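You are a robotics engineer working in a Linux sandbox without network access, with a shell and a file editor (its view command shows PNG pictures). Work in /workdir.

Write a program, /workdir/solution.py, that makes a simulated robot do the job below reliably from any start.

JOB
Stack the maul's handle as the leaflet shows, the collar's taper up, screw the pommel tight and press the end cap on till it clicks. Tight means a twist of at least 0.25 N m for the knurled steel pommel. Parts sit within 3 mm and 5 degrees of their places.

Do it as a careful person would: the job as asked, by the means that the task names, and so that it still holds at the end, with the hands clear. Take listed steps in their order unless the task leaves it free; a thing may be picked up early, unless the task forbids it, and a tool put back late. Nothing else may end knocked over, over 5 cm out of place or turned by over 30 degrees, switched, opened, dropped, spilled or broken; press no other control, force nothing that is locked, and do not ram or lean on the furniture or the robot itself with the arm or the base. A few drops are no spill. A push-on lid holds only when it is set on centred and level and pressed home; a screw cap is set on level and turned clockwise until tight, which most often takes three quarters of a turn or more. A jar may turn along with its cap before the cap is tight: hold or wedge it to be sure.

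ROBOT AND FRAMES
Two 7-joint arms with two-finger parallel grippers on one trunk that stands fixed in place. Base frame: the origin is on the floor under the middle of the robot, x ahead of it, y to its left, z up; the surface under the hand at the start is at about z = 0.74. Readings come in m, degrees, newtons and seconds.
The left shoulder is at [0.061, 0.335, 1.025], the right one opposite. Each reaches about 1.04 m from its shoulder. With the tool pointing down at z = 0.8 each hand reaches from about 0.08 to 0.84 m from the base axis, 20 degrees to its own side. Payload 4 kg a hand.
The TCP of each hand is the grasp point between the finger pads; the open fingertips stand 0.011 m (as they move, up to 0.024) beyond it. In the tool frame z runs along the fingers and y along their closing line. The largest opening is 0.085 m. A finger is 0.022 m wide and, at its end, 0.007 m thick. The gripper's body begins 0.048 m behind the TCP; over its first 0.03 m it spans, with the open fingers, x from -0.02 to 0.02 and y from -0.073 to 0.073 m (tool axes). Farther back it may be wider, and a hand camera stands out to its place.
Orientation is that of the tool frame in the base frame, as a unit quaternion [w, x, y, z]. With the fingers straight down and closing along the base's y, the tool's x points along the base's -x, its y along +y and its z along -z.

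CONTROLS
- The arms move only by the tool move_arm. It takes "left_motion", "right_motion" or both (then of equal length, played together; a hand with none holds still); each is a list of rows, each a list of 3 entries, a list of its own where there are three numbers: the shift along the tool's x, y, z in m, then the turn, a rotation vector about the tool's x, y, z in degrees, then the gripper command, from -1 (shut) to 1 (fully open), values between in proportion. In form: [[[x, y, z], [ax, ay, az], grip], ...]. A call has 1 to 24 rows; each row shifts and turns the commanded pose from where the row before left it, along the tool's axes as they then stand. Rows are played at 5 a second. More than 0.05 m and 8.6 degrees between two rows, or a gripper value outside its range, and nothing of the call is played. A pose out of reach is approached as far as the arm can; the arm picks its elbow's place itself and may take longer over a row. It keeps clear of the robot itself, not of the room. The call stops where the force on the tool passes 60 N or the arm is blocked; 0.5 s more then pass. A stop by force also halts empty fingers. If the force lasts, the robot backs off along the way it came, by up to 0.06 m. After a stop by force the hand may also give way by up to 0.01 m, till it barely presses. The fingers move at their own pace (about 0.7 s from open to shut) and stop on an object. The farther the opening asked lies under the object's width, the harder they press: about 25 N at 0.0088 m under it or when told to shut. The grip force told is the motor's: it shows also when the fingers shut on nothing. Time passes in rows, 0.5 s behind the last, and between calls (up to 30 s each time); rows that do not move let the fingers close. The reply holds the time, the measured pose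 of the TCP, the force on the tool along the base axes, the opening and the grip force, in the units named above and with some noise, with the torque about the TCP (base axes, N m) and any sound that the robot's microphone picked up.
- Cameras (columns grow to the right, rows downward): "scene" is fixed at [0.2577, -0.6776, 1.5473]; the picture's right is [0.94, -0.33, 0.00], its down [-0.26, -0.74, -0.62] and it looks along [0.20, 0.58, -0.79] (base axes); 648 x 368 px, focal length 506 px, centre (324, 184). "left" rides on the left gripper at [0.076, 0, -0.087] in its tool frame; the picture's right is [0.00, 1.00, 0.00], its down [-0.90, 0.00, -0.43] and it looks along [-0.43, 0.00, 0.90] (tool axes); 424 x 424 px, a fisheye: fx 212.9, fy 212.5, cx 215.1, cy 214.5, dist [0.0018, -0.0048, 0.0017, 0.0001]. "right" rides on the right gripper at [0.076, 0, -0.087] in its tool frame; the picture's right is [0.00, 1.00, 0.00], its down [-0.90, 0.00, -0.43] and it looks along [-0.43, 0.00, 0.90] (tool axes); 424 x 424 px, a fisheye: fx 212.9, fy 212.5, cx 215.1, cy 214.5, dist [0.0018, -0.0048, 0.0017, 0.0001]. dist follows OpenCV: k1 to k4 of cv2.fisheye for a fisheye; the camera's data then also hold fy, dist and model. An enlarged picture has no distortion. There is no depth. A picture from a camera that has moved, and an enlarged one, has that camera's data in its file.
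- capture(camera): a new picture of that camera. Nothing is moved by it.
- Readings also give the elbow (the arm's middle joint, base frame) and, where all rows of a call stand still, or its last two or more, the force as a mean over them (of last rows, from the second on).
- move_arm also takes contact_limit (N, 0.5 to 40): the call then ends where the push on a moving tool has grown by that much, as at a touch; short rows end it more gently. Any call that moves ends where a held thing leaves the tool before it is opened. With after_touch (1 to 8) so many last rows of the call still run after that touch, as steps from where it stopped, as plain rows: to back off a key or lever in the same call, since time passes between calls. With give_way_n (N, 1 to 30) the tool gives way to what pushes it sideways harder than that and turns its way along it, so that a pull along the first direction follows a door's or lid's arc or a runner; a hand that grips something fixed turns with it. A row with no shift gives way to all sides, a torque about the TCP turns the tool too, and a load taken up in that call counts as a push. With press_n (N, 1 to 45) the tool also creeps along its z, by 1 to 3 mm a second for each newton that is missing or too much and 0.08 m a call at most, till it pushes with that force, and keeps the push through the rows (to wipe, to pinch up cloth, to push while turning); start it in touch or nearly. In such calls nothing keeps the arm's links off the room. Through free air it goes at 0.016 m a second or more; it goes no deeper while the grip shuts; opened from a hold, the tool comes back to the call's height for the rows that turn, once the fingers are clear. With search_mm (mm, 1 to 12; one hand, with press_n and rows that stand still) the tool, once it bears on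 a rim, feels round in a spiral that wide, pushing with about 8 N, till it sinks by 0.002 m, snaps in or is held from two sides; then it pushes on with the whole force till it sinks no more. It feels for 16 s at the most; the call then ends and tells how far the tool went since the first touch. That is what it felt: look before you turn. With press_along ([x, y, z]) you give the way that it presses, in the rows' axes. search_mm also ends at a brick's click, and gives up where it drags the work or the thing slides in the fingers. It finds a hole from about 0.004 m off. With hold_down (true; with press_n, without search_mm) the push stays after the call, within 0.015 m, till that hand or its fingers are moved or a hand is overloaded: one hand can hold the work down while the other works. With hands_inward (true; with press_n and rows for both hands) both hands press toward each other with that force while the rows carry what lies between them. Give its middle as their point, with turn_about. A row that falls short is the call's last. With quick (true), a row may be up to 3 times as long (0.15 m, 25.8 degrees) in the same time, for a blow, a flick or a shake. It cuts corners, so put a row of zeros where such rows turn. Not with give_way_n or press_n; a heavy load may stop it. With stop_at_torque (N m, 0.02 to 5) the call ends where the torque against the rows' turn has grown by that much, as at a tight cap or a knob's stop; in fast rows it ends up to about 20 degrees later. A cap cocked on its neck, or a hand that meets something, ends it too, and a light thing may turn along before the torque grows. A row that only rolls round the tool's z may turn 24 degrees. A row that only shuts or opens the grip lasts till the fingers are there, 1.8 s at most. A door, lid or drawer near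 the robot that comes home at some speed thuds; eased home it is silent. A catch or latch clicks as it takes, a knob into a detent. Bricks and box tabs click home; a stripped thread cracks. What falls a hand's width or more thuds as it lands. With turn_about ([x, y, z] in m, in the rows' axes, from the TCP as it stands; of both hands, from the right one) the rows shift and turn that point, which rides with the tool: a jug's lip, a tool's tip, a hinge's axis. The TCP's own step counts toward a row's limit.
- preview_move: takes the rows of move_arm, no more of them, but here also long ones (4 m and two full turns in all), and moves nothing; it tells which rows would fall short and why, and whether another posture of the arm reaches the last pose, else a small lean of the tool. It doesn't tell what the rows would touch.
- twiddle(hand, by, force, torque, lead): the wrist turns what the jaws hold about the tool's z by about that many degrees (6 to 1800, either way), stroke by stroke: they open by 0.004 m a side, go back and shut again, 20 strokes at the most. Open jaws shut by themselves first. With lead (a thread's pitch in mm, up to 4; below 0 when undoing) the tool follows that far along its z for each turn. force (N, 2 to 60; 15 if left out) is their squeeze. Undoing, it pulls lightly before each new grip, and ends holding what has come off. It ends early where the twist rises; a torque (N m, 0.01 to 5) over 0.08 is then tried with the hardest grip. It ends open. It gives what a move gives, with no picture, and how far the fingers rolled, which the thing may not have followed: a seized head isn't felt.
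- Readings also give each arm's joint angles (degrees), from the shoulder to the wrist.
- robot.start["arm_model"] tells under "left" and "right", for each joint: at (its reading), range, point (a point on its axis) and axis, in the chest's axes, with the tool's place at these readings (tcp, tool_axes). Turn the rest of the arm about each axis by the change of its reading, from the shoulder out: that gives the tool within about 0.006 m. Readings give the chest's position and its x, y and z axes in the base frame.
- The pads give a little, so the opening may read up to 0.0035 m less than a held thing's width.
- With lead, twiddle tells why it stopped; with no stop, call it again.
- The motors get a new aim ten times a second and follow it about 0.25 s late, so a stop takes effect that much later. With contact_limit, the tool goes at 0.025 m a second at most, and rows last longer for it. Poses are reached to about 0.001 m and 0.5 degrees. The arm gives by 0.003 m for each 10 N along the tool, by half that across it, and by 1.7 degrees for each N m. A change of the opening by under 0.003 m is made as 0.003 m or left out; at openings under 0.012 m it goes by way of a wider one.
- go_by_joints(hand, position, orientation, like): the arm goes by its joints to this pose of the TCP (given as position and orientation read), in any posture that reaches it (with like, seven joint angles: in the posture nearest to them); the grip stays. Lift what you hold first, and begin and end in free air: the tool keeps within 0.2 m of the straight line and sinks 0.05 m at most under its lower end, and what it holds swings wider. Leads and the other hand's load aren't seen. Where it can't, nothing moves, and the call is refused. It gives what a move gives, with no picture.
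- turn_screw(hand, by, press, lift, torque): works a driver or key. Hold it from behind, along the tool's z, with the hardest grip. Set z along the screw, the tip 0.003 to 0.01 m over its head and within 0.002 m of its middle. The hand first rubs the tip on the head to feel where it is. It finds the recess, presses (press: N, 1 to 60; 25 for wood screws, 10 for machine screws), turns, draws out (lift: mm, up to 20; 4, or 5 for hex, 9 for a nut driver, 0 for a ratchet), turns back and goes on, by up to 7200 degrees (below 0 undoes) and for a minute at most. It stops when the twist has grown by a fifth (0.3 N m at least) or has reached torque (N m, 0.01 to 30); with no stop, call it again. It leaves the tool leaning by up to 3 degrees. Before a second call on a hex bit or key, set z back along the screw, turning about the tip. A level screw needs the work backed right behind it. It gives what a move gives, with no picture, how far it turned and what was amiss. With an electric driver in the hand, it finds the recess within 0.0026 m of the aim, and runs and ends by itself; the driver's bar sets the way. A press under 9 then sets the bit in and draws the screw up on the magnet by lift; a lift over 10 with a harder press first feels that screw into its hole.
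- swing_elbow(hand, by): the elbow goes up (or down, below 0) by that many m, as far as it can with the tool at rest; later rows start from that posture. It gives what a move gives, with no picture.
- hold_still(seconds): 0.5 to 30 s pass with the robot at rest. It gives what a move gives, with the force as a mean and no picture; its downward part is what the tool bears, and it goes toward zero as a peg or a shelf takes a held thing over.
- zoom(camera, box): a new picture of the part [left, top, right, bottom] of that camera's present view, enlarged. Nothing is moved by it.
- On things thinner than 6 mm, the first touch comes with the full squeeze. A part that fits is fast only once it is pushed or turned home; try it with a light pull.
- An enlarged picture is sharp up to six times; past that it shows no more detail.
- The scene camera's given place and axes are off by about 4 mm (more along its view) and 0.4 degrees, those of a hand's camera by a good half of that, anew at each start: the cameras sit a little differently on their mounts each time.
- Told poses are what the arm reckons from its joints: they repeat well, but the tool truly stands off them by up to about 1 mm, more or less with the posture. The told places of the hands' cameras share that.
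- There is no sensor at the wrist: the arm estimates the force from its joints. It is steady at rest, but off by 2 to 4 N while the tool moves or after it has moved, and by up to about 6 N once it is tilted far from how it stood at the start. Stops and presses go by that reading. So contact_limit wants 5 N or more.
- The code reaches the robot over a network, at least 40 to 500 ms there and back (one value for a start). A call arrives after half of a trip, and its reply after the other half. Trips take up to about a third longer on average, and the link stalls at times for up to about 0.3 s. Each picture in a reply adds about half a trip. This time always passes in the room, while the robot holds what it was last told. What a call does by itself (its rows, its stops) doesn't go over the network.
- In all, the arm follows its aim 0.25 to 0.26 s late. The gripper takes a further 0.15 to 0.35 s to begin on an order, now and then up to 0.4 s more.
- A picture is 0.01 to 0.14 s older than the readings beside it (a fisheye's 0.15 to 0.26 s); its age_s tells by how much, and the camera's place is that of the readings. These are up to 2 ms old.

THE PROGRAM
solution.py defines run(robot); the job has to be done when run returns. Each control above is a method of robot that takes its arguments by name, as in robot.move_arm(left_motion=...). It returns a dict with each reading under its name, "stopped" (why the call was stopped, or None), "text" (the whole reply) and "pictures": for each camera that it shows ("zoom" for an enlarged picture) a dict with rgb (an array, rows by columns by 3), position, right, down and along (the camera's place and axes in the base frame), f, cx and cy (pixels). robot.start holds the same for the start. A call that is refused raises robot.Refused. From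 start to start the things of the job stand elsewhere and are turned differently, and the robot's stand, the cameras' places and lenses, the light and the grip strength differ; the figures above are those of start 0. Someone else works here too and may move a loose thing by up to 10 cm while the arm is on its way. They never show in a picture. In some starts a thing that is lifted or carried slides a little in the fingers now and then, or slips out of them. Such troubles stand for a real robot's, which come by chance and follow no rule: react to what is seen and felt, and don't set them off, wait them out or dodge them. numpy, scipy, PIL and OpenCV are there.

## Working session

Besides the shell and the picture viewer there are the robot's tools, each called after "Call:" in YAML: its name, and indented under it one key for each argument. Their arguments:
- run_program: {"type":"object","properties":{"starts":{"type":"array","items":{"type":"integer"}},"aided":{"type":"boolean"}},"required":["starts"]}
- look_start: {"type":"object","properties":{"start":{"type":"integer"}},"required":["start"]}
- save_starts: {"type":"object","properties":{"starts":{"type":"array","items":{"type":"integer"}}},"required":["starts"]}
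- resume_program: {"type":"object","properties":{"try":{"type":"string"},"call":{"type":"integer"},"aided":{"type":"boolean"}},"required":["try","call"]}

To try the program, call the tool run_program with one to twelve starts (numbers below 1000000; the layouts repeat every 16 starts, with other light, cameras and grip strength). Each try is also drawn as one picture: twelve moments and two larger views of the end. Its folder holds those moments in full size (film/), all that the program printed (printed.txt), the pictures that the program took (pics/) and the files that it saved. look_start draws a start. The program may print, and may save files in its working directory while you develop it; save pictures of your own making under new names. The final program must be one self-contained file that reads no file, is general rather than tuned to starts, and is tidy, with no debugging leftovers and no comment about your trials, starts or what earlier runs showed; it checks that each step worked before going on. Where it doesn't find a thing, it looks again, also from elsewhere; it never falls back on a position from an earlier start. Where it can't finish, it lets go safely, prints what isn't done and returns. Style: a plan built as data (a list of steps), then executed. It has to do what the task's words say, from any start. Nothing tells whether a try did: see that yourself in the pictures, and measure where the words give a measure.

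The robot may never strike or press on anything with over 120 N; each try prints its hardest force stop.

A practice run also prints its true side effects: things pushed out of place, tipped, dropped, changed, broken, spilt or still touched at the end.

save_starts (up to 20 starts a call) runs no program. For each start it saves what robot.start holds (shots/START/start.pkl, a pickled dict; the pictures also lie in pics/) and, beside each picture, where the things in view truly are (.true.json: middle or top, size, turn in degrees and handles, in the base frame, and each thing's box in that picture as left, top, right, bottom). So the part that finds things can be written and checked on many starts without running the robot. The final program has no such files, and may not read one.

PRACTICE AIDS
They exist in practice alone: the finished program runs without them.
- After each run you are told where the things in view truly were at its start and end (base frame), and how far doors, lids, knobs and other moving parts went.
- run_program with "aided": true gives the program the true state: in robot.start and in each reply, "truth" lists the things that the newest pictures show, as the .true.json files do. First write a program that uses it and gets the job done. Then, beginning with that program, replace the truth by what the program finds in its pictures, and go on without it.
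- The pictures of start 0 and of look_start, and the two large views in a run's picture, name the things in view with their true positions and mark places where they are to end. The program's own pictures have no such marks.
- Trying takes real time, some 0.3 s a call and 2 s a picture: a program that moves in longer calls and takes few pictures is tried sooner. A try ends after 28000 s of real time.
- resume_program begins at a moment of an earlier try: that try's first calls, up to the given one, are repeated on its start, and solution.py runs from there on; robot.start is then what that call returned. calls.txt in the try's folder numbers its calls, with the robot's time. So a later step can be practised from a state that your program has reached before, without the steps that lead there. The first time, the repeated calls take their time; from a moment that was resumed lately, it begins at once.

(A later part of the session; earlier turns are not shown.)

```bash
        """The roomiest grasp of the part, upright and by an arm that also reaches the tang if possible."""
        aim, width = self.fingertip_aim(part), 2 * part.shape.radius
        opening = width + (0.012 if part.shape.height > 0.005 else 0.008)
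        balls = np.vstack([self.tall_things(), self.low_things(part)])
        if aim[2] < BOARD_Z - MM:
            points, ways = self.board.rim(count=150)
            balls = np.vstack([balls, np.c_[points - 0.004 * (ways + UP), np.full(len(points), 0.004)]])
        balls = balls[np.hypot(*(balls[:, :2] - aim[:2]).T) < 0.2]
        best, best_worth = None, -math.inf
        for arm, pitch, swing in product(arms, (0, 15, -15, 30, -30), range(-135, 136, 5)):
            yaw, lean = arm.middle_yaw(aim) + swing, np.array([0.0, pitch, 0.0])
            axes = tool_axes(yaw, lean)
            position = aim - tip_length(width) * axes[:, 2] + 0.011 * abs(axes[2, 0]) * UP
            if not arm.reaches(position + 0.01 * UP, axes[:, 2]):
                continue
            way_in = [arm.within_reach(position + rise * UP, axes[:, 2]) for rise in (0.0, 0.06, 0.12, 0.17)]
            room = min(hand_clearance(point, axes, width, opening, balls) if len(balls) else 1.0 for point in way_in)
            direct = pitch == 0 and tilt_of(part.axis) < 6 and arm.reaches(self.on_maul(TRAVEL_Z - BOARD_Z))
            askew = math.degrees(math.asin(abs(axes[:, 1] @ part.axis)))
            worth = (min(room, 0.008) / MM + 4 * direct - 0.5 * askew - 0.08 * abs(pitch) - 0.004 * abs(swing)
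                     - 2 * apart(aim, arm.shoulder) - 0.4 * arm.parked + min(room, 0.03) * 30)
            if room > -0.002 and worth > best_worth:
                best, best_worth = Grasp(arm, position, yaw, lean, opening, direct), worth
        return best

    def free_spot(self, part, carrier, arms):
        """A clear place on the board near the carrier's hand, from which an arm can take the part to the tang."""
        takers = [arm for arm in arms if arm.reaches(self.on_maul(TRAVEL_Z - BOARD_Z))]
        balls, pointing = self.low_things(part), carrier.axes[:, 2]
        spots = [self.board.place(x, y) for x in np.arange(-0.13, 0.115, 0.01) for y in np.arange(-0.32, 0.325, 0.01)]
        spots = [spot for spot in spots if apart(spot, self.foot) > 0.135
                 and carrier.reaches(at_height(spot, HOVER_Z), pointing)
                 and any(arm.reaches(at_height(spot, HOVER_Z + 0.03)) for arm in takers)]
        if not spots:
            raise Unfinished("there is no free place on the board within reach")
        return max(spots, key=lambda spot: (np.hypot(*(balls[:, :2] - spot[:2]).T) - balls[:, 3]).min(initial=0.045)
                   - 0.04 * apart(spot, carrier.position))


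E
cat > src/70_job.py <<'E'
# ---------------------------------------------------------------- the job

@dataclass
class Held:
    """A part in a hand, with its centre and axis in the tool's axes."""
    arm: Arm
    part: Part
    offset: np.ndarray
    axis: np.ndarray
    opening: float

    @property
    def centre(self):
        return self.arm.position + self.arm.axes @ self.offset

    @property
    def present(self):
        return abs(self.arm.opening - 2 * self.part.shape.radius) < 0.0035


class Job:
    """The steps of the assembly. Each checks its outcome and raises Setback if it has to be tried again."""

    def __init__(self, robot):
        readings = dict(robot.start)
        self.arms = [Arm(robot, side, readings) for side in ("left", "right")]
        self.bench = Bench()
        self.held = None
        self.holder = None
        self.released = None

    # ------------------------------------------------------------ getting about

    def use(self, arm):
        """Gets the other arm out of this one's way."""
        for other in self.arms:
            if other is not arm and other is not self.holder:
                other.park()
        return arm

    def nearest_arm(self, point):
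        """The arm that is best placed to work above the point."""
        return min(self.arms, key=lambda arm: abs(apart(point, arm.shoulder) - 0.4) + 0.08 * arm.parked)

    def fly(self, arm, position, yaw, lean=np.zeros(3), precision=0.005):
        """Takes the hand to a pose by way of a height that clears the tang."""
        top = max(TRAVEL_Z, position[2])
        via = [at_height(arm.position, max(TRAVEL_Z, min(top, arm.position[2]))), at_height(position, top)]
        self.use(arm).move(position, yaw, lean, via, precision)

    def carry_low(self, goal):
        """Moves the held part level toward the goal, as far as the way is clear, so that it can't fall far."""
        arm, balls = self.held.arm, self.bench.tall_things()
        start = end = arm.position
        for point in np.linspace(start, at_height(goal, start[2]), 30):
            if hand_clearance(point, arm.axes, 0.0, self.held.opening, balls) < 0.03 or not arm.reaches(point):
                break
            end = point
        if apart(start, end) > 0.02:
            arm.move(end)

    # ------------------------------------------------------------ looking

    def overlook(self, spot, swing=0.0):
        """Puts a hand's camera high above the spot."""
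        arm = self.nearest_arm(spot)
        yaw = arm.rest_yaw + swing * arm.sign
        self.fly(arm, at_height(spot + 0.04 * heading(yaw), SURVEY_Z), yaw)
        return arm

    def tiles(self, offsets):
        """Places along the board, beginning on the side of the arm that is out."""
        side = next((arm.sign for arm in self.arms if not arm.parked), 1)
        return [self.bench.board.place(0.0, side * offset) for offset in offsets]

    def scan(self, spot, margin=0.1, swing=0.0):
        """Renews what is known of the parts and pegs round the spot, up to the margin beside the board."""
        bench, half = self.bench, np.array([0.17 + min(margin, 0.1), 0.15])
        arm = self.overlook(spot, swing)
        wide = arm.look(spot + circle(0 * UP, 1.0) * [0.22, 0.18, 0.0])

        def found(radii, least):
            return [point for point in round_things(wide, spot, half + 0.02, BOARD_Z + 0.009, radii, least)
                    if bench.board.edge(point)[0] > -margin and not bench.behind_maul(point, wide.eye)]

        def elsewhere(point):
            return (np.abs(point - spot)[:2] > half).any() or not wide.shows(wide.project(point), 15)

        rings = found((13, 20), 0.55)
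        spots = [(point, True) for point in found((7, 11), 0.72)] + [(point, False) for point in rings]
        bench.pegs = [peg for peg in bench.pegs if elsewhere(peg)]
        bench.pegs += [peg for peg in found((3, 5), 0.5) if bench.board.edge(peg)[0] > 0.01
                       and (wide.colour(circle(peg, 0.002)) - arm.grey) @ [1, 0, -1] > 0.15]
        bench.parts = [part for part in bench.parts
                       if elsewhere(part.centre) or any(apart(part.centre, point) < 0.01 for point, _ in spots)]
        view = None
        for point, small in sorted(spots, key=lambda entry: entry[1]):
            known = next((part for part in bench.parts if apart(part.centre, point) < part.shape.radius + 0.006), None)
            if elsewhere(point) or known and (known.sure or small):
                continue
            if not (view and view.shows(view.project(circle(point, 0.034))).all()):
                view = arm.look(circle(point, 0.04))
            self.note(identify(view, point, small, bench.board, arm.grey, known), known)

    def note(self, part, instead_of):
        if part:
            self.bench.parts = [other for other in self.bench.parts if other is not instead_of] + [part]

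    def missing(self):
        """The kinds that are still to go on the maul but are not known to lie on the bench."""
        wanted = Counter(HANDLE + ("pommel", "cap")) - Counter(self.bench.stacked)
        return wanted - Counter(part.kind for part in self.bench.parts)

    def survey(self, wanted):
        """Looks over the bench, from ever other places and ever wider, until the wanted kinds are all seen."""
        for margin, swing, offsets in ((0.04, 0, (0.29, 0.09, -0.09, -0.29)),
                                       (0.12, 70, (0.42, 0.2, 0.0, -0.2, -0.42)),
                                       (0.25, 140, (0.5, 0.3, 0.1, -0.1, -0.3, -0.5))):
            for spot in self.tiles(offsets):
                if not set(wanted) & set(self.missing()):
                    return True
                self.scan(spot, margin, swing)
        return not set(wanted) & set(self.missing())

    def fit_maul(self, view, reach=0.006, height_slack=0.001):
        """The maul's centre, axis and agreement in the view, near where it was last seen."""
        shape = maul_shape(self.bench.stacked)
        return view.fit(shape, self.bench.on_maul(shape.height / 2), UP, reach, height_slack, 0.4)

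    def sight_maul(self, view, least=0.45):
        """Renews the maul's place from the view and gives the tang's tip."""
        centre, axis, agreement = self.fit_maul(view)
        if agreement < least or tilt_of(axis) > 2:
            raise Setback("the maul is not where it was")
        tip = centre + axis * TANG_HEIGHT / 2
        self.bench.foot = at_height(tip, self.bench.foot[2])
        return at_height(tip, self.bench.foot[2] + TANG_HEIGHT)

    def above_maul(self, arm, swing=0.0, z=TRAVEL_Z):
        position = at_height(self.bench.foot, z)
        self.fly(arm, position, arm.easy_yaw(position, arm.yaw) if not swing else arm.middle_yaw(position) + swing)
        return arm.look(self.bench.maul_frame())

    def on_stack(self, view, kind):
        """Whether the view shows a part of that kind lying level on top of the stack, round the tang."""
        shape, bench = SHAPES[kind], self.bench
        self.sight_maul(view)
        expected = bench.on_maul(bench.stack_height + shape.height / 2)
        return self.shown_at(view, kind, expected, 0.0016)

    def shown_at(self, view, kind, expected, tolerance):
        shape = SHAPES[kind]
        centre, axis, agreement = view.fit(shape, expected, UP, 0.002, 0.0005, 1.5)
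        face = circle(centre + axis * shape.height / 2, 0.7 * shape.radius)
        arm = min(self.arms, key=lambda arm: np.linalg.norm(arm.position - view.eye))
        kinds = kinds_by_colour(view, face, circle(self.bench.foot, 0.045), arm.grey)
        return (kind in kinds and agreement > 0.35 and tilt_of(axis) < 4
                and apart(view.on_level(centre, expected[2]), expected) < tolerance)

    # ------------------------------------------------------------ setting out

    def take_postures(self):
        waiting = [arm for arm in self.arms if not arm.take_posture()]
        for arm in waiting:
            if not arm.take_posture():
                arm.park()

    def find_the_board(self):
        for x, y in ((0.45, 0.28), (0.40, 0.22), (0.52, 0.36)):
            for arm in self.arms:
                arm.move(np.array([x, y * arm.sign, 1.10]), arm.rest_yaw, np.zeros(3))
            views = [arm.look() for arm in self.arms]
            board = find_board(views)
            if board:
                self.bench.board = board
                for arm, view in zip(self.arms, views):
                    points = [board.place(across, along * arm.sign) for across, along
                              in product(np.linspace(-0.15, 0.15, 9), np.linspace(0.1, 0.34, 9))]
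                    arm.grey = view.colour(np.array(points))
                return
        raise Unfinished("the board is nowhere to be seen")

    def find_the_maul(self):
        bench = self.bench
        near = [] if bench.foot is None else [bench.foot]
        for swing, offsets in ((0, (0.1, -0.1, -0.3, 0.3)), (70, (0.0, 0.2, 0.42, -0.2, -0.42))):
            for spot in near + self.tiles(offsets):
                arm = self.overlook(spot, swing)
                wide = arm.look(spot + circle(0 * UP, 1.0) * [0.22, 0.18, 0.0])
                tops = round_things(wide, spot, (0.26, 0.2), BOARD_Z + HEAD_HEIGHT - 0.003, (25, 32), 0.5)
                for top in [top for top in tops if bench.board.edge(top)[0] > -0.1][:3]:
                    bench.foot = at_height(top, bench.board.level(top))
                    if bench.board.edge(top)[0] > -0.015:
                        bench.foot[2] = BOARD_Z
                    centre, _, agreement = self.fit_maul(arm.look(bench.maul_frame()), 0.016, 0.004)
                    if agreement > 0.5:
                        bench.foot = at_height(centre, bench.foot[2])
                        return
        raise Unfinished("the maul is nowhere to be seen standing")

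    def calibrate(self, side):
        """Finds how a hand's camera sits on its mount, by looking at the maul with the wrist turned three ways."""
        arm = next(arm for arm in self.arms if arm.side == side)
        arm.correction, sightings = np.zeros(6), []
        for swing in (-90, 1, 90):
            view = self.above_maul(arm, swing * arm.sign)
            centre, axis, agreement = self.fit_maul(view, 0.012, 0.004)
            if agreement > 0.45:
                sightings.append((view, centre, axis))
        if len(sightings) < 2:
            raise Setback("the maul is not where it was")
        correction, misfit = camera_correction(sightings, self.bench.foot[2] + TANG_HEIGHT / 2)
        if misfit > 0.002:
            raise Setback("the looks at the maul disagree")
        arm.correction = correction
        self.sight_maul(arm.look(self.bench.maul_frame()))

    def find_the_parts(self):
        if not self.survey(HANDLE + ("pommel", "cap")):
            print("Not seen yet:", ", ".join(self.missing()))

    def steady_the_maul(self):
        """Sets the maul a little farther onto the board if it stands so near the edge that it could topple."""
        bench = self.bench
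        depth, out = bench.board.edge(bench.foot)
        if not -0.04 < depth < 0.022:
            return
        balls = np.array([[*part.centre, part.shape.radius] for part in bench.parts]
                         + [[*peg, -0.025] for peg in bench.pegs]).reshape(-1, 4)
        spots = [bench.foot + (depth - inward) * out + aside * np.cross(UP, out)
                 for inward, aside in product((0.026, 0.032), np.linspace(-0.03, 0.03, 7))]
        spot = max(spots, key=lambda spot: (np.hypot(*(balls[:, :2] - spot[:2]).T) - balls[:, 3]).min(initial=0.06)
                   - 0.1 * apart(spot, bench.foot))
        arm = self.nearest_arm(bench.foot)
        arm.set_opening(0.03)
        swing = (bearing(out) - arm.middle_yaw(bench.foot) + 90) % 180 - 90
        tip = self.sight_maul(self.above_maul(arm, swing or 1))
        grip, lift = tip - 0.012 * UP, BOARD_Z - bench.foot[2] + 0.005
        arm.move(tip + 0.03 * UP, precision=0.0004)
        if not arm.feel(grip):
            raise Setback("the fingers met the tang")
        arm.work_fingers(0.0)
        try:
            arm.move(at_height(spot, grip[2] + lift), via=[grip + lift * UP])
        finally:
            arm.feel(at_height(arm.position, grip[2] + lift - 0.0055), limit=12, step=0.002)
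            arm.work_fingers(0.03)
            bench.foot = at_height(arm.position, BOARD_Z)
        self.sight_maul(self.above_maul(arm))
        if bench.board.edge(bench.foot)[0] < 0.015:
            raise Setback("the maul still stands at the edge")

    # ------------------------------------------------------------ taking parts

    def choose(self, kind):
        """A loose part of that kind and the way to grasp it."""
        for _ in range(2):
            parts = [part for part in self.bench.parts if part.kind == kind]
            for part in sorted(parts, key=lambda part: (not part.sure, apart(part.centre, self.bench.foot))):
                grasp = self.bench.best_grasp(part, self.arms)
                if grasp:
                    return part, grasp
            if parts or not self.survey([kind]):
                break
        raise Unfinished(f"no {kind} can be found that the fingers can get at")

    def inspect(self, arm, part):
        """The part as it shows close up, or None if it is gone."""
        view, small = arm.look(circle(part.centre, 0.048)), part.kind == "cap"
        spots = round_things(view, part.centre, (0.02, 0.02), part.centre[2] + 0.003, (7, 11) if small else (12, 20), 0.4)
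        for spot in spots[:1] + [part.centre + part.axis * part.shape.height / 3]:
            seen = identify(view, spot, small, self.bench.board, arm.grey, part)
            if seen:
                return seen
        return None

    def lose(self, part):
        """Forgets where the part was and looks for it round there."""
        self.bench.parts = [other for other in self.bench.parts if other is not part]
        self.scan(at_height(part.centre, BOARD_Z), margin=0.1)

    def pick(self, kind):
        """Lifts a part of that kind off the bench and tells whether it can go straight to the tang."""
        part, grasp = self.choose(kind)
        arm = grasp.arm
        arm.set_opening(grasp.opening)
        self.fly(arm, at_height(grasp.position, grasp.position[2] + HOVER_Z - 0.778), grasp.yaw, grasp.lean)
        seen = self.inspect(arm, part)
        if not seen:
            self.lose(part)
            raise Setback(f"the {kind} is not where it was")
        self.note(seen, part)
        better = self.bench.best_grasp(seen, [arm])
        if (seen.kind != kind or not better or apart(seen.centre, part.centre) > 0.008
                or abs(better.yaw - grasp.yaw) > 30 or (better.lean != grasp.lean).any()):
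            raise Setback(f"the {kind} lies otherwise than it seemed")
        grasp, part = better, seen
        arm.move(grasp.position + 0.018 * UP, grasp.yaw, grasp.lean, precision=0.0004)
        if not arm.feel(grasp.position) and arm.position[2] > grasp.position[2] + part.shape.height / 2 + MM:
            self.lose(part)
            raise Setback(f"the fingers met something over the {kind}")
        arm.work_fingers(0.0)
        offset = arm.axes.T @ (part.centre - arm.position) * [1, 0, 1]
        held = Held(arm, part, offset, arm.axes.T @ part.axis, grasp.opening)
        if not held.present:
            arm.work_fingers(grasp.opening)
            self.lose(part)
            raise Setback(f"the fingers missed the {kind}")
        self.held = held
        self.bench.parts.remove(part)
        arm.move(at_height(arm.position, arm.position[2] + BOARD_Z + 0.04 - part.centre[2]))
        return grasp.direct

    def set_down(self):
        """Lays the held part on a free place of the board."""
        held, bench = self.held, self.bench
        arm, shape = held.arm, held.part.shape
        spot = bench.free_spot(held.part, arm, self.arms)
        axis = arm.axes @ held.axis
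        underside = held.centre[2] - shape.height / 2 * axis[2] - shape.radius * np.hypot(*axis[:2])
        fingertip = (arm.position + tip_length(arm.opening) * arm.axes[:, 2])[2] - 0.011 * abs(arm.axes[2, 0])
        goal = at_height(spot - arm.axes @ held.offset, arm.position[2] + BOARD_Z + MM - min(underside, fingertip))
        if arm.position[2] < HOVER_Z:
            self.carry_low(goal)
        if apart(arm.position, goal) > 0.02 or arm.position[2] > HOVER_Z:
            self.fly(arm, goal + 0.02 * UP, arm.yaw, arm.lean)
        else:
            arm.move(goal + 0.02 * UP, via=[at_height(goal, arm.position[2])])
        arm.feel(goal)
        arm.work_fingers(held.opening)
        self.held = None
        held.part.centre, held.part.axis = spot + shape.height / 2 * UP, UP
        arm.rise(HOVER_Z)
        seen = self.inspect(arm, held.part)
        self.note(seen, None)
        if not seen:
            self.lose(held.part)

    def fetch(self, kind):
        """Gets a part of that kind level into a hand that reaches the tang."""
        while not self.held:
            if not self.pick(kind):
                self.set_down()
                raise Setback(f"the {kind} needed a new grip")

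    # ------------------------------------------------------------ assembling

    def line_up(self):
        """Brings the held part level and centred just above the tang's tip, which it gives."""
        held, bench = self.held, self.bench
        arm, shape = held.arm, held.part.shape
        if arm.position[2] < HOVER_Z:
            self.carry_low(bench.foot)
        position = bench.on_maul(TANG_HEIGHT + 0.073)
        self.fly(arm, position, arm.easy_yaw(position, arm.yaw))
        for swing in (50, -50, None):
            if not held.present:
                raise Setback(f"the {held.part.kind} has left the fingers")
            view = arm.look(np.vstack([bench.maul_frame(), circle(held.centre, shape.radius + 0.009)]))
            centre, axis, agreement = view.fit(shape, held.centre, arm.axes @ held.axis, 0.005, 0.0015, 4)
            if agreement > 0.35 and self.fit_maul(view)[2] > 0.45 or swing is None:
                break
            arm.move(position, arm.middle_yaw(position) + swing)
        tip = self.sight_maul(view)
        if agreement > 0.35:
            held.offset, held.axis = arm.axes.T @ (centre - arm.position) * [1, 0, 1], arm.axes.T @ axis
        if agreement <= 0.35 or tilt_of(axis) > 12 or abs(held.offset[0]) > 0.008:
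            self.set_down()
            raise Setback(f"the {held.part.kind} has shifted in the fingers")
        pitch = math.degrees(math.atan2(-held.axis[0], -held.axis[2]))
        lean = np.array([0.0, -pitch if abs(pitch) > 1.5 else 0.0, 0.0])
        goal = tip + (shape.height / 2 + 0.005) * UP - tool_axes(arm.yaw, lean) @ held.offset
        arm.move(goal, lean=lean, precision=0.0003)
        return tip

    def lower_to(self, z, **manner):
        """Lowers the held part until its underside is at that height or it is stopped; gives the height reached."""
        held = self.held
        half = held.part.shape.height / 2
        held.arm.feel(held.arm.position + (z + half - held.centre[2]) * UP, **manner)
        if not held.present:
            raise Setback(f"the {held.part.kind} has left the fingers")
        return held.centre[2] - half

    def let_go(self):
        """Opens the fingers on the tang, having made sure that the maul is still under them."""
        held = self.held
        self.sight_maul(held.arm.look(self.bench.maul_frame()), least=0.3)
        held.arm.work_fingers(held.opening)
        self.held, self.released = None, held.part.kind
        return held.arm

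    def confirm(self, arm, kind, check):
        """Makes sure that the released part sits on the maul, by looks from several sides or else by its absence."""
        if any(check(self.above_maul(arm, swing)) for swing in (0, 70, -70)):
            self.released = None
            self.bench.stacked.append(kind)
            return
        self.released = None
        if self.survey([kind]):
            raise Setback(f"the {kind} has not stayed on the tang")
        raise Unfinished(f"the {kind} doesn't sit in its place")

    def stack(self, kind):
        bench = self.bench
        arm = self.nearest_arm(bench.foot)
        if not self.released:
            self.fetch(kind)
            tip = self.line_up()
            if self.lower_to(tip[2] - 0.016, step=0.004) > tip[2] - 0.012:
                raise Setback(f"the {kind} doesn't go onto the tang")
            palm_limit = tip[2] - 0.044 + self.held.centre[2] - self.held.arm.position[2] - SHAPES[kind].height / 2
            self.lower_to(max(palm_limit, bench.foot[2] + bench.stack_height + 0.0025), step=0.01)
            arm = self.let_go()
        self.confirm(arm, kind, lambda view: self.on_stack(view, kind))

    def start_pommel(self):
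        bench = self.bench
        arm = self.nearest_arm(bench.foot)
        start = bench.stack_height + 0.0057
        if not self.released:
            self.fetch("pommel")
            self.line_up()
            if self.lower_to(bench.foot[2] + start - 0.001, step=0.003) > bench.foot[2] + start + 0.003:
                raise Setback("the pommel doesn't go onto the tang")
            arm = self.let_go()
        self.confirm(arm, "pommel", lambda view: self.sight_maul(view) is not None and self.shown_at(
            view, "pommel", bench.on_maul(start + SHAPES["pommel"].height / 2), 0.0016))

    def side_approach(self, arm):
        """Waypoints that bring the open hand beside the head, along the first way that the arm can take."""
        grip = self.bench.on_maul(0.053)
        for swing in (0, 15, -15, 30, -30, 45):
            yaw, lean = arm.rest_yaw + swing * arm.sign, np.array([0.0, 72.0, 0.0])
            back = heading(yaw)
            waypoints = [(grip + 0.2 * back + 0.22 * UP, yaw, 0 * lean), (grip + 0.12 * back + 0.1 * UP, yaw, lean),
                         (grip + 0.09 * back, yaw, lean), (grip + 0.008 * back, yaw, lean)]
            if not all(arm.reaches(point, tool_axes(yaw, tilt)[:, 2]) for point, _, tilt in waypoints[1:]):
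                continue
            rows = arm.rows(waypoints, step=0.15, degrees=20)
            if "every row is in reach" in arm.robot.preview_move(**{arm.side + "_motion": rows})["text"]:
                return waypoints
        return None

    def hold_head(self):
        """Grips the head from the side with the arm that is farther from it."""
        bench = self.bench
        for arm in sorted(self.arms, key=lambda arm: -apart(arm.shoulder, bench.foot)):
            self.use(arm).park()
            arm.set_opening(0.085)
            waypoints = self.side_approach(arm)
            if waypoints:
                break
        else:
            raise Unfinished("neither hand can hold the head")
        arm.move(*waypoints[0])
        self.holder = arm
        for waypoint in waypoints[1:3]:
            arm.move(*waypoint)
        before = bench.foot
        self.sight_maul(arm.look(bench.maul_frame()), least=0.35)
        if not arm.feel(waypoints[3][0] + bench.foot - before, limit=8, step=0.01):
            raise Setback("the hand met something beside the head")
        arm.work_fingers(0.0)
        if abs(arm.opening - 2 * HEAD_RADIUS) > 0.004:
            raise Setback("the fingers missed the head")

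    def release_head(self):
        arm, self.holder = self.holder, None
        arm.work_fingers(0.085)
        back = heading(arm.yaw)
        arm.move(arm.position + 0.09 * back)
        arm.move(arm.position + 0.03 * back + 0.1 * UP)
        arm.move(arm.position + 0.08 * back + 0.12 * UP, lean=np.zeros(3))
        arm.take_posture()

    def screw_pommel(self):
        bench, shape = self.bench, SHAPES["pommel"]
        self.hold_head()
        arm = next(arm for arm in self.arms if arm is not self.holder)
        arm.set_opening(0.05)
        self.sight_maul(self.above_maul(arm, 1), least=0.35)
        seat = bench.foot[2] + bench.stack_height - shape.height
        grip = at_height(bench.foot, seat + 0.007 + tip_length(2 * shape.radius))
        arm.move(grip + 0.025 * UP, precision=0.0003)
        if not arm.feel(grip):
            raise Setback("the fingers met the pommel's top")
        for _ in range(5):
            reply = arm.call("twiddle", hand=arm.side, by=720, force=15, lead=THREAD_PITCH_MM, torque=0.35)
            if reply["stopped"]:
                break
        if "twist" not in str(reply["stopped"]):
            raise Setback("the pommel doesn't come tight")
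        arm.call("twiddle", hand=arm.side, by=120, force=15, lead=THREAD_PITCH_MM, torque=0.45)
        arm.set_opening(arm.opening)
        arm.rise()
        arm.park()
        self.release_head()
        if not any(self.sight_maul(view) is not None
                   and self.shown_at(view, "pommel", at_height(bench.foot, seat + shape.height / 2), 0.0012)
                   for view in (self.above_maul(arm, swing) for swing in (1, 70, -70))):
            raise Setback("the pommel is not down on the stack")

    def press_cap(self):
        bench = self.bench
        self.fetch("cap")
        arm = self.held.arm
        seat = self.line_up()[2] - 0.0075
        arm.sounds.clear()
        reached = self.lower_to(seat + 0.001, step=0.002)
        if reached > seat + 0.004:
            raise Setback("the cap doesn't go onto the tang")
        self.lower_to(seat - 0.006, limit=20, step=0.001)
        arm.work_fingers(self.held.opening)
        self.held = None
        for _ in range(3):
            if any("snap" in sound or "click" in sound for sound in arm.sounds):
                bench.stacked.append("cap")
                return
            top = at_height(bench.foot, seat + SHAPES["cap"].height + tip_length(0.0))
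            arm.move(top + 0.012 * UP, lean=np.zeros(3), precision=0.0004)
            arm.work_fingers(0.0)
            arm.feel(top - 0.01 * UP, limit=30, step=0.001)
        raise Unfinished("the cap doesn't click")

    def clear_hands(self):
        for arm in self.arms:
            arm.park()

    # ------------------------------------------------------------ mending and giving up

    def recover(self):
        """After a setback: frees the hands of what they can't go on with and makes sure of the maul's place."""
        held = self.held
        if held and not held.present:
            self.held = None
            held.part.centre = held.centre
            held.arm.set_opening(held.opening)
            self.lose(held.part)
        if self.holder:
            for arm in self.arms:
                if arm is not self.holder:
                    arm.park()
            self.release_head()

    def give_up(self):
        """Leaves whatever is held on the bench and takes the hands away."""
        for action in (self.recover, lambda: self.held and self.set_down(), self.clear_hands):
            try:
                action()
            except (Setback, Unfinished, self.arms[0].robot.Refused) as trouble:
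                print("While letting go:", trouble)


E
cat > src/80_plan.py <<'E'
# ---------------------------------------------------------------- the plan

@dataclass
class Step:
    name: str
    action: Callable
    arguments: tuple = ()


PLAN = [
    Step("bring the arms into posture", Job.take_postures),
    Step("find the board", Job.find_the_board),
    Step("find the maul", Job.find_the_maul),
    *[Step(f"calibrate the {side} camera", Job.calibrate, (side,)) for side in ("right", "left")],
    Step("measure the board", Job.find_the_board),
    Step("find the parts", Job.find_the_parts),
    Step("stand the maul safely", Job.steady_the_maul),
    *[Step(f"stack part {number} ({kind})", Job.stack, (kind,)) for number, kind in enumerate(HANDLE, 1)],
    Step("set the pommel on", Job.start_pommel),
    Step("screw the pommel tight", Job.screw_pommel),
    Step("press the cap on", Job.press_cap),
    Step("take the hands away", Job.clear_hands),
]


def carry_out(job, step):
    """Does one step, mending setbacks and trying again."""
    for attempt in range(TRIES):
        try:
            if attempt:
                job.recover()
            return step.action(job, *step.arguments)
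        except Setback as setback:
            print(f"{step.name}: {setback}")
    raise Unfinished(f"{TRIES} tries failed")


def run(robot):
    job = Job(robot)
    for number, step in enumerate(PLAN):
        try:
            carry_out(job, step)
        except (Unfinished, robot.Refused) as trouble:
            print(f"Stopped at '{step.name}': {trouble}")
            print("Not done:", "; ".join(step.name for step in PLAN[number:]))
            job.give_up()
            return
    print("The maul is assembled.")
E
cat > dev/footer.py <<'E'


# ---- dev only
import pickle as _pk, time as _tm, traceback as _tb
_LOG=open('log.txt','w'); _DATA=[]; _ST={'truth':[], 'job':None}
def _L(*a): 
    j=_ST['job']; _LOG.write('%6.1f '%(j.arms[0].readings['clock'] if j else 0)+' '.join(str(x) for x in a)+'\n'); _LOG.flush()
def _r(v,k=1000,n=1): return np.round(np.asarray(v,float)*k,n).tolist()
def _near(p,name=''):
    u=[t for t in _ST['truth'] if 'centre' in t and name in t['name'] and 'board' not in t['name']]
    return min(u,key=lambda t:np.linalg.norm(t['centre']-p)) if u else None
def _vs(p,name=''):
    t=_near(p,name); return '' if t is None else 'true %s err %s tilt %s'%(t['name'].replace(' leather washer',''),_r(p-t['centre']),t['tilt'])
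class _Rob:
    def __init__(s,r): s._r=r; s.start=r.start; s.Refused=r.Refused
    def __getattr__(s,n):
        def f(**k):
            try: r=getattr(s._r,n)(**k)
            except s._r.Refused as e: _L('REFUSED',n,e); raise
            if n in('zoom','capture'):
                _ST['truth']=r.get('truth',[]); pic=dict(list(r['pictures'].values())[0]); pic['rgb']=cv2.imencode('.png',pic['rgb'])[1]
                j=_ST['job']; a=[a for a in j.arms if a.side==k['camera']][0]
                tag='/'.join(f.name for f in _tb.extract_stack()[-5:-2])
                _DATA.append(dict(tag=tag,arm=a.side,pic=pic,pose=(a.position,a.axes),opening=a.opening,truth=_ST['truth'],clock=a.readings['clock'],corr=a.correction.copy(),grey=a.grey.copy(),stacked=list(j.bench.stacked),foot=j.bench.foot,board=j.bench.board and (j.bench.board.centre,j.bench.board.yaw),held=j.held and (j.held.part.kind,j.held.offset,j.held.axis)))
            elif n=='preview_move': _L('  preview',r['text'][:200])
            elif r.get('stopped') or r.get('heard') or n!='move_arm':
                h=k.get('hand') or ('left' if 'left_motion' in k else 'right')
                _L('  ',n,h,str(r.get('stopped'))[:70],r.get('heard',''),'z',r[h+'_position'][2],'F',r[h+'_ft_force'],'o',r[h+'_opening'],*([r[h+'_joint angles'],r.get('fingers rolled','')] if n!='move_arm' else []))
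            return r
        return f
def _wrap(o,n,after):
    g=o if isinstance(o,dict) else None; f=g[n] if g is not None else getattr(o,n)
    def w(*a,**k):
        r=f(*a,**k); after(r,*a,**k); return r
    if g is not None: g[n]=w
    else: setattr(o,n,w)
_wrap(globals(),'identify',lambda r,v,spot,small,*a:_L('  #%d id'%(len(_DATA)-1),r and (r.kind,round(tilt_of(r.axis)),{k:round(float(x),2) for k,x in r.votes.items()}),'small'*small,_r(spot[:2],n=0),_vs(r.centre if r else spot)))
_wrap(globals(),'camera_correction',lambda r,*a:_L('  calib',_r(r[0][:3]),_r(r[0][3:],1,2),_r(r[1])))
_wrap(globals(),'find_board',lambda r,*a:_L('  board',r and (_r(r.centre),r.yaw)))
_wrap(Job,'fit_maul',lambda r,*a,**k:_L('  #%d maul'%(len(_DATA)-1),round(r[2],2),'tilt',round(tilt_of(r[1]),1),_r(r[0]),_vs(r[0],'head')))
_wrap(Job,'choose',lambda r,*a:_L('  choose',r[0].kind,_r(r[0].centre),r[1].arm.side,round(r[1].yaw),r[1].lean[1],r[1].direct))
_wrap(Job,'pick',lambda r,j,k:_L('  picked',k,j.held.arm.opening,_r(j.held.offset)))
_wrap(Job,'line_up',lambda r,j:_L('  lined',_r(j.held.offset),round(tilt_of(-j.held.axis),1),'miss',_r((j.held.centre-r)[:2])))
_wrap(Job,'lower_to',lambda r,j,z,**k:_L('  lowered',_r(z),_r(r)))
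_wrap(Job,'shown_at',lambda r,j,v,k,e,t:_L('  #%d shown'%(len(_DATA)-1),k,r,(lambda f:(round(f[2],2),round(tilt_of(f[1]),1),_r((v.on_level(f[0],e[2])-e)[:2])))(v.fit(SHAPES[k],e,UP,0.002,0.0005,1.5)),_vs(e,k)))
_carry=carry_out
def carry_out(job,step):
    _ST['job']=job; _L('STEP',step.name); return _carry(job,step)
_print=print
def print(*a): _L('PRINT',*a); _print(*[str(x)[:110] for x in a])
_run=run
def run(robot):
    try: _run(_Rob(robot))
    finally:
        _L('cpu',_tm.process_time(),'pics',len(_DATA)); _pk.dump(_DATA,open('data.pkl','wb'))
E
cat > build.sh <<'E'
#!/bin/sh
# build.sh [dev]
cd /workdir; cat src/*.py > solution.py; [ "$1" = dev ] && cat dev/footer.py >> solution.py; python -c "import ast;ast.parse(open('solution.py').read())"; wc -l solution.py
E
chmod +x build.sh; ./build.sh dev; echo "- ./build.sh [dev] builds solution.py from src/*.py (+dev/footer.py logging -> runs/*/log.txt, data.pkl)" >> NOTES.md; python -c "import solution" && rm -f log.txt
```

```text
1435 solution.py
```

Call:
run_program:
  starts: [0]
  aided: true

```text
start 0: the program ran to its end; ended at 151 s after 102 calls; force stops 0; side effects: none; picture: runs/017_start0/film.png
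truly, at the start (base frame, m): maul head middle [0.428, -0.022, 0.851], turned 64.0 degrees; brass collar middle [0.429, -0.369, 0.76], turned -45.0 degrees; black leather washer middle [0.622, 0.133, 0.758], turned -175.0 degrees; red leather washer middle [0.393, -0.14, 0.758], turned 50.0 degrees; brass shim middle [0.485, -0.286, 0.763], turned -88.0 degrees; orange leather washer middle [0.626, 0.045, 0.759], turned -133.0 degrees; cream leather washer middle [0.489, -0.225, 0.759], turned -2.0 degrees; orange leather washer middle [0.624, -0.336, 0.759], turned 98.0 degrees; cream leather washer middle [0.428, 0.185, 0.759], turned -107.0 degrees; brass shim middle [0.475, 0.084, 0.763], turned -88.0 degrees; red leather washer middle [0.362, 0.067, 0.758], turned 116.0 degrees; black leather washer middle [0.598, -0.072, 0.758], turned -1.0 degrees; knurled steel pommel middle [0.507, 0.016, 0.76], turned -67.0 degrees; brass end cap middle [0.475, -0.095, 0.76], turned 115.0 degrees; maul board middle [0.509, -0.055, 0.753], turned -88.0 degrees
truly, at the end (base frame, m): maul head middle [0.428, -0.022, 0.851], turned 64.0 degrees; brass collar middle [0.428, -0.023, 0.832], turned -50.0 degrees; black leather washer middle [0.622, 0.133, 0.758], turned -175.0 degrees; red leather washer middle [0.393, -0.14, 0.758], turned 50.0 degrees; brass shim middle [0.485, -0.286, 0.763], turned -88.0 degrees; orange leather washer middle [0.626, 0.045, 0.759], turned -133.0 degrees; cream leather washer middle [0.489, -0.225, 0.759], turned -2.0 degrees; orange leather washer middle [0.624, -0.336, 0.759], turned 98.0 degrees; cream leather washer middle [0.428, 0.185, 0.759], turned -107.0 degrees; brass shim middle [0.475, 0.084, 0.763], turned -88.0 degrees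; red leather washer middle [0.362, 0.067, 0.758], turned 116.0 degrees; black leather washer middle [0.598, -0.072, 0.758], turned -1.0 degrees; knurled steel pommel middle [0.507, 0.016, 0.76], turned -67.0 degrees; brass end cap middle [0.475, -0.095, 0.76], turned 115.0 degrees; yellow duster middle [0.662, 0.459, 0.763], its own corners [[0.771, 0.485, 0.742], [0.677, 0.469, 0.74], [0.585, 0.368, 0.741], [0.682, 0.488, 0.802]], 20% lying open
stack part 1 (collar): the collar lies otherwise than it seemed
stack part 1 (collar): the collar has not stayed on the tang
Stopped at 'stack part 1 (collar)': no collar can be found that the fingers can get at
Not done: stack part 1 (collar); stack part 2 (black); stack part 3 (red); stack part 4 (shim); stack part 5 (orange); s
```

```bash
cd /workdir; cut -c1-190 runs/017_start0/log.txt
```

```text
   0.0 STEP bring the arms into posture
   0.0    go_by_joints left None  z 1.1 F [2.3, -1.1, -0.7] o 0.0851 [3.7, 6.7, -1.0, 89.4, 0.2, 84.0, 55.3] 
   5.1    go_by_joints right None  z 1.0997 F [0.7, 0.0, -0.6] o 0.0851 [5.9, 6.6, 1.6, 89.5, -0.2, 84.0, 55.7] 
  11.2 STEP find the board
  14.3   board ([508.0, -56.0, 754.0], np.float64(1.0))
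  14.3 STEP find the maul
  20.2   #3 maul 0.67 tilt 0.3 [429.6, -21.2, 848.8] true maul head err [1.6, 0.8, -2.2] tilt 0
  20.2 STEP calibrate the right camera
  27.1   #4 maul 0.64 tilt 0.1 [427.5, -25.0, 850.8] true maul head err [-0.5, -3.0, -0.2] tilt 0
  31.7   #5 maul 0.68 tilt 0.2 [425.4, -22.6, 851.2] true maul head err [-2.6, -0.6, 0.2] tilt 0
  35.4   #6 maul 0.74 tilt 0.2 [427.6, -20.7, 851.4] true maul head err [-0.4, 1.3, 0.4] tilt 0
  35.4   calib [1.0, -2.1, -0.1] [-0.08, 0.1, 0.03] 0.3
  35.4   #7 maul 0.74 tilt 0.1 [427.4, -22.8, 850.8] true maul head err [-0.6, -0.8, -0.2] tilt 0
  35.4 STEP calibrate the left camera
  44.0   #8 maul 0.71 tilt 0.2 [430.0, -22.3, 849.5] true maul head err [2.0, -0.3, -1.5] tilt 0
  47.9   #9 maul 0.74 tilt 0.2 [428.8, -21.0, 849.8] true maul head err [0.8, 1.0, -1.2] tilt 0
  51.6   #10 maul 0.66 tilt 0.2 [427.2, -21.8, 849.7] true maul head err [-0.8, 0.2, -1.3] tilt 0
  51.6   calib [0.4, -0.1, -1.0] [0.05, 0.15, 0.07] 0.2
  51.6   #11 maul 0.66 tilt 0.0 [428.5, -22.1, 850.5] true maul head err [0.5, -0.1, -0.5] tilt 0
  51.6 STEP measure the board
  58.0   board ([508.0, -54.0, 754.0], np.float64(1.5))
  58.0 STEP find the parts
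  62.1   #15 id ('black', 0, {'black': 0.48, 'pommel': 0.17})  [621.0, 133.0] true black err [0.4, -0.3, 0.3] tilt 0
  62.1   #16 id ('cream', 0, {'cream': 0.56, 'pommel': 0.26})  [428.0, 185.0] true cream err [0.3, 0.0, 0.3] tilt 0
  62.1   #17 id None  [293.0, 196.0] true cream err [-134.6, 10.9, 4.0] tilt 0
  65.6   #19 id ('pommel', 0, {'cream': 0.11, 'pommel': 0.56})  [509.0, 16.0] true knurled steel pommel err [0.7, -0.1, 0.8] tilt 0
  65.6   #20 id ('black', 0, {'black': 0.44, 'pommel': 0.13})  [598.0, -73.0] true black err [-0.1, -0.1, 0.4] tilt 0
  65.6   #21 id ('shim', 0, {'collar': 0.44, 'cream': 0.4, 'shim': 0.67, 'pommel': 0.27})  [477.0, 85.0] true brass shim err [0.5, 1.8, -7.5] tilt 0
  65.6   #22 id ('red', 0, {'red': 0.53})  [365.0, 65.0] true red err [0.4, 0.5, 0.2] tilt 0
  65.6   #23 id ('orange', 0, {'orange': 0.55})  [628.0, 44.0] true orange err [0.1, -0.2, 0.1] tilt 0
  65.6   #24 id None  [477.0, -94.0] true brass end cap err [1.6, 1.0, 3.0] tilt 0
  65.6   #24 id ('cap', 0, {'cap': 0.18}) small [477.0, -95.0] true brass end cap err [0.4, 0.3, 0.4] tilt 0
  73.9   #26 id ('cream', 0, {'cream': 0.63, 'pommel': 0.21})  [487.0, -225.0] true cream err [-1.6, -0.2, 0.1] tilt 0
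  73.9   #27 id ('shim', 0, {'collar': 0.34, 'shim': 0.65})  [483.0, -287.0] true brass shim err [-1.4, -4.2, -7.5] tilt 0
  73.9   #28 id ('red', 0, {'red': 0.54})  [394.0, -141.0] true red err [-1.2, -0.5, 0.1] tilt 0
  77.2   #30 id ('collar', 1, {'collar': 0.87, 'shim': 0.45})  [427.0, -369.0] true brass collar err [-1.6, 0.2, 0.4] tilt 0
  77.2   #31 id ('orange', 0, {'orange': 0.54})  [622.0, -336.0] true orange err [-2.0, -0.2, 0.1] tilt 0
  77.2 STEP stand the maul safely
  77.2 STEP stack part 1 (collar)
  77.2   choose collar [427.4, -368.8, 760.4] right 215 0.0 True
  81.6   #32 id ('collar', 0, {'collar': 1.41, 'shim': 0.82})  [422.0, -369.0] true brass collar err [0.0, 1.0, 0.4] tilt 0
  81.6 PRINT stack part 1 (collar): the collar lies otherwise than it seemed
  81.6   choose collar [429.0, -368.0, 760.4] right 175 0.0 True
  85.6   #33 id ('collar', 0, {'collar': 1.82, 'shim': 1.05})  [429.0, -368.0] true brass collar err [-0.4, 1.0, -0.5] tilt 0
  91.6   picked collar 0.0413 [0.2, 0.0, 18.6]
  95.9   #34 maul 0.66 tilt 0.2 [427.4, -22.4, 850.5] true maul head err [-0.6, -0.4, -0.5] tilt 0
  95.9   #34 maul 0.66 tilt 0.2 [427.4, -22.4, 850.5] true maul head err [-0.6, -0.4, -0.5] tilt 0
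  97.0   lined [-0.1, -0.0, 17.7] 0.3 miss [0.0, -0.2]
  98.8   lowered 931.0 930.5
 101.4   lowered 878.8 879.4
 101.4   #35 maul 0.46 tilt 0.2 [427.6, -22.3, 850.9] true maul head err [-0.4, -0.3, -0.1] tilt 0
 104.4   #36 maul 0.66 tilt 0.0 [427.3, -22.5, 850.7] true maul head err [-0.7, -0.5, -0.3] tilt 0
 104.4   #36 shown collar False (0.75, 4.6, [-1.1, 0.0]) true brass collar err [-0.7, 0.5, 0.5] tilt 0
 108.9   #37 maul 0.59 tilt 0.1 [427.4, -22.4, 850.4] true maul head err [-0.6, -0.4, -0.6] tilt 0
 108.9   #37 shown collar False (0.77, 4.3, [-0.0, -1.0]) true brass collar err [-0.6, 0.7, 0.5] tilt 0
 114.2   #38 maul 0.66 tilt 0.1 [427.5, -22.9, 850.7] true maul head err [-0.5, -0.9, -0.3] tilt 0
 114.2   #38 shown collar False (0.75, 4.7, [-0.8, 0.3]) true brass collar err [-0.6, 0.1, 0.5] tilt 0
 121.5   #41 id ('red', 10, {'red': 0.15})  [719.0, -156.0] true maul leaflet err [-81.8, -6.2, -124.4] tilt 0
 130.8   #44 id None  [293.0, 195.0] true cream err [-134.6, 9.9, 4.0] tilt 0
 139.9   #48 id ('black', 18, {'black': 0.29, 'red': 0.28, 'pommel': 0.2})  [729.0, -76.0] true black err [139.3, -4.2, -9.7] tilt 0
 147.9   #50 id ('collar', 8, {'collar': 0.41, 'shim': 0.27})  [771.0, -326.0] true orange err [156.4, 13.5, -8.2] tilt 0
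 147.9   #51 id ('pommel', 0, {'pommel': 0.16})  [739.0, -237.0] true orange err [118.4, 100.0, -12.4] tilt 0
 147.9   #51 id ('black', 13, {'black': 0.21, 'red': 0.15, 'pommel': 0.2})  [719.0, -156.0] true black err [132.3, -81.3, -9.7] tilt 0
 147.9 PRINT stack part 1 (collar): the collar has not stayed on the tang
 147.9 PRINT Stopped at 'stack part 1 (collar)': no collar can be found that the fingers can get at
 147.9 PRINT Not done: stack part 1 (collar); stack part 2 (black); stack part 3 (red); stack part 4 (shim); stack part 5 (orange); stack part 6 (cream); stack part 7 (orange); stack part 8 
 151.1 cpu 13.048070975 pics 52
```

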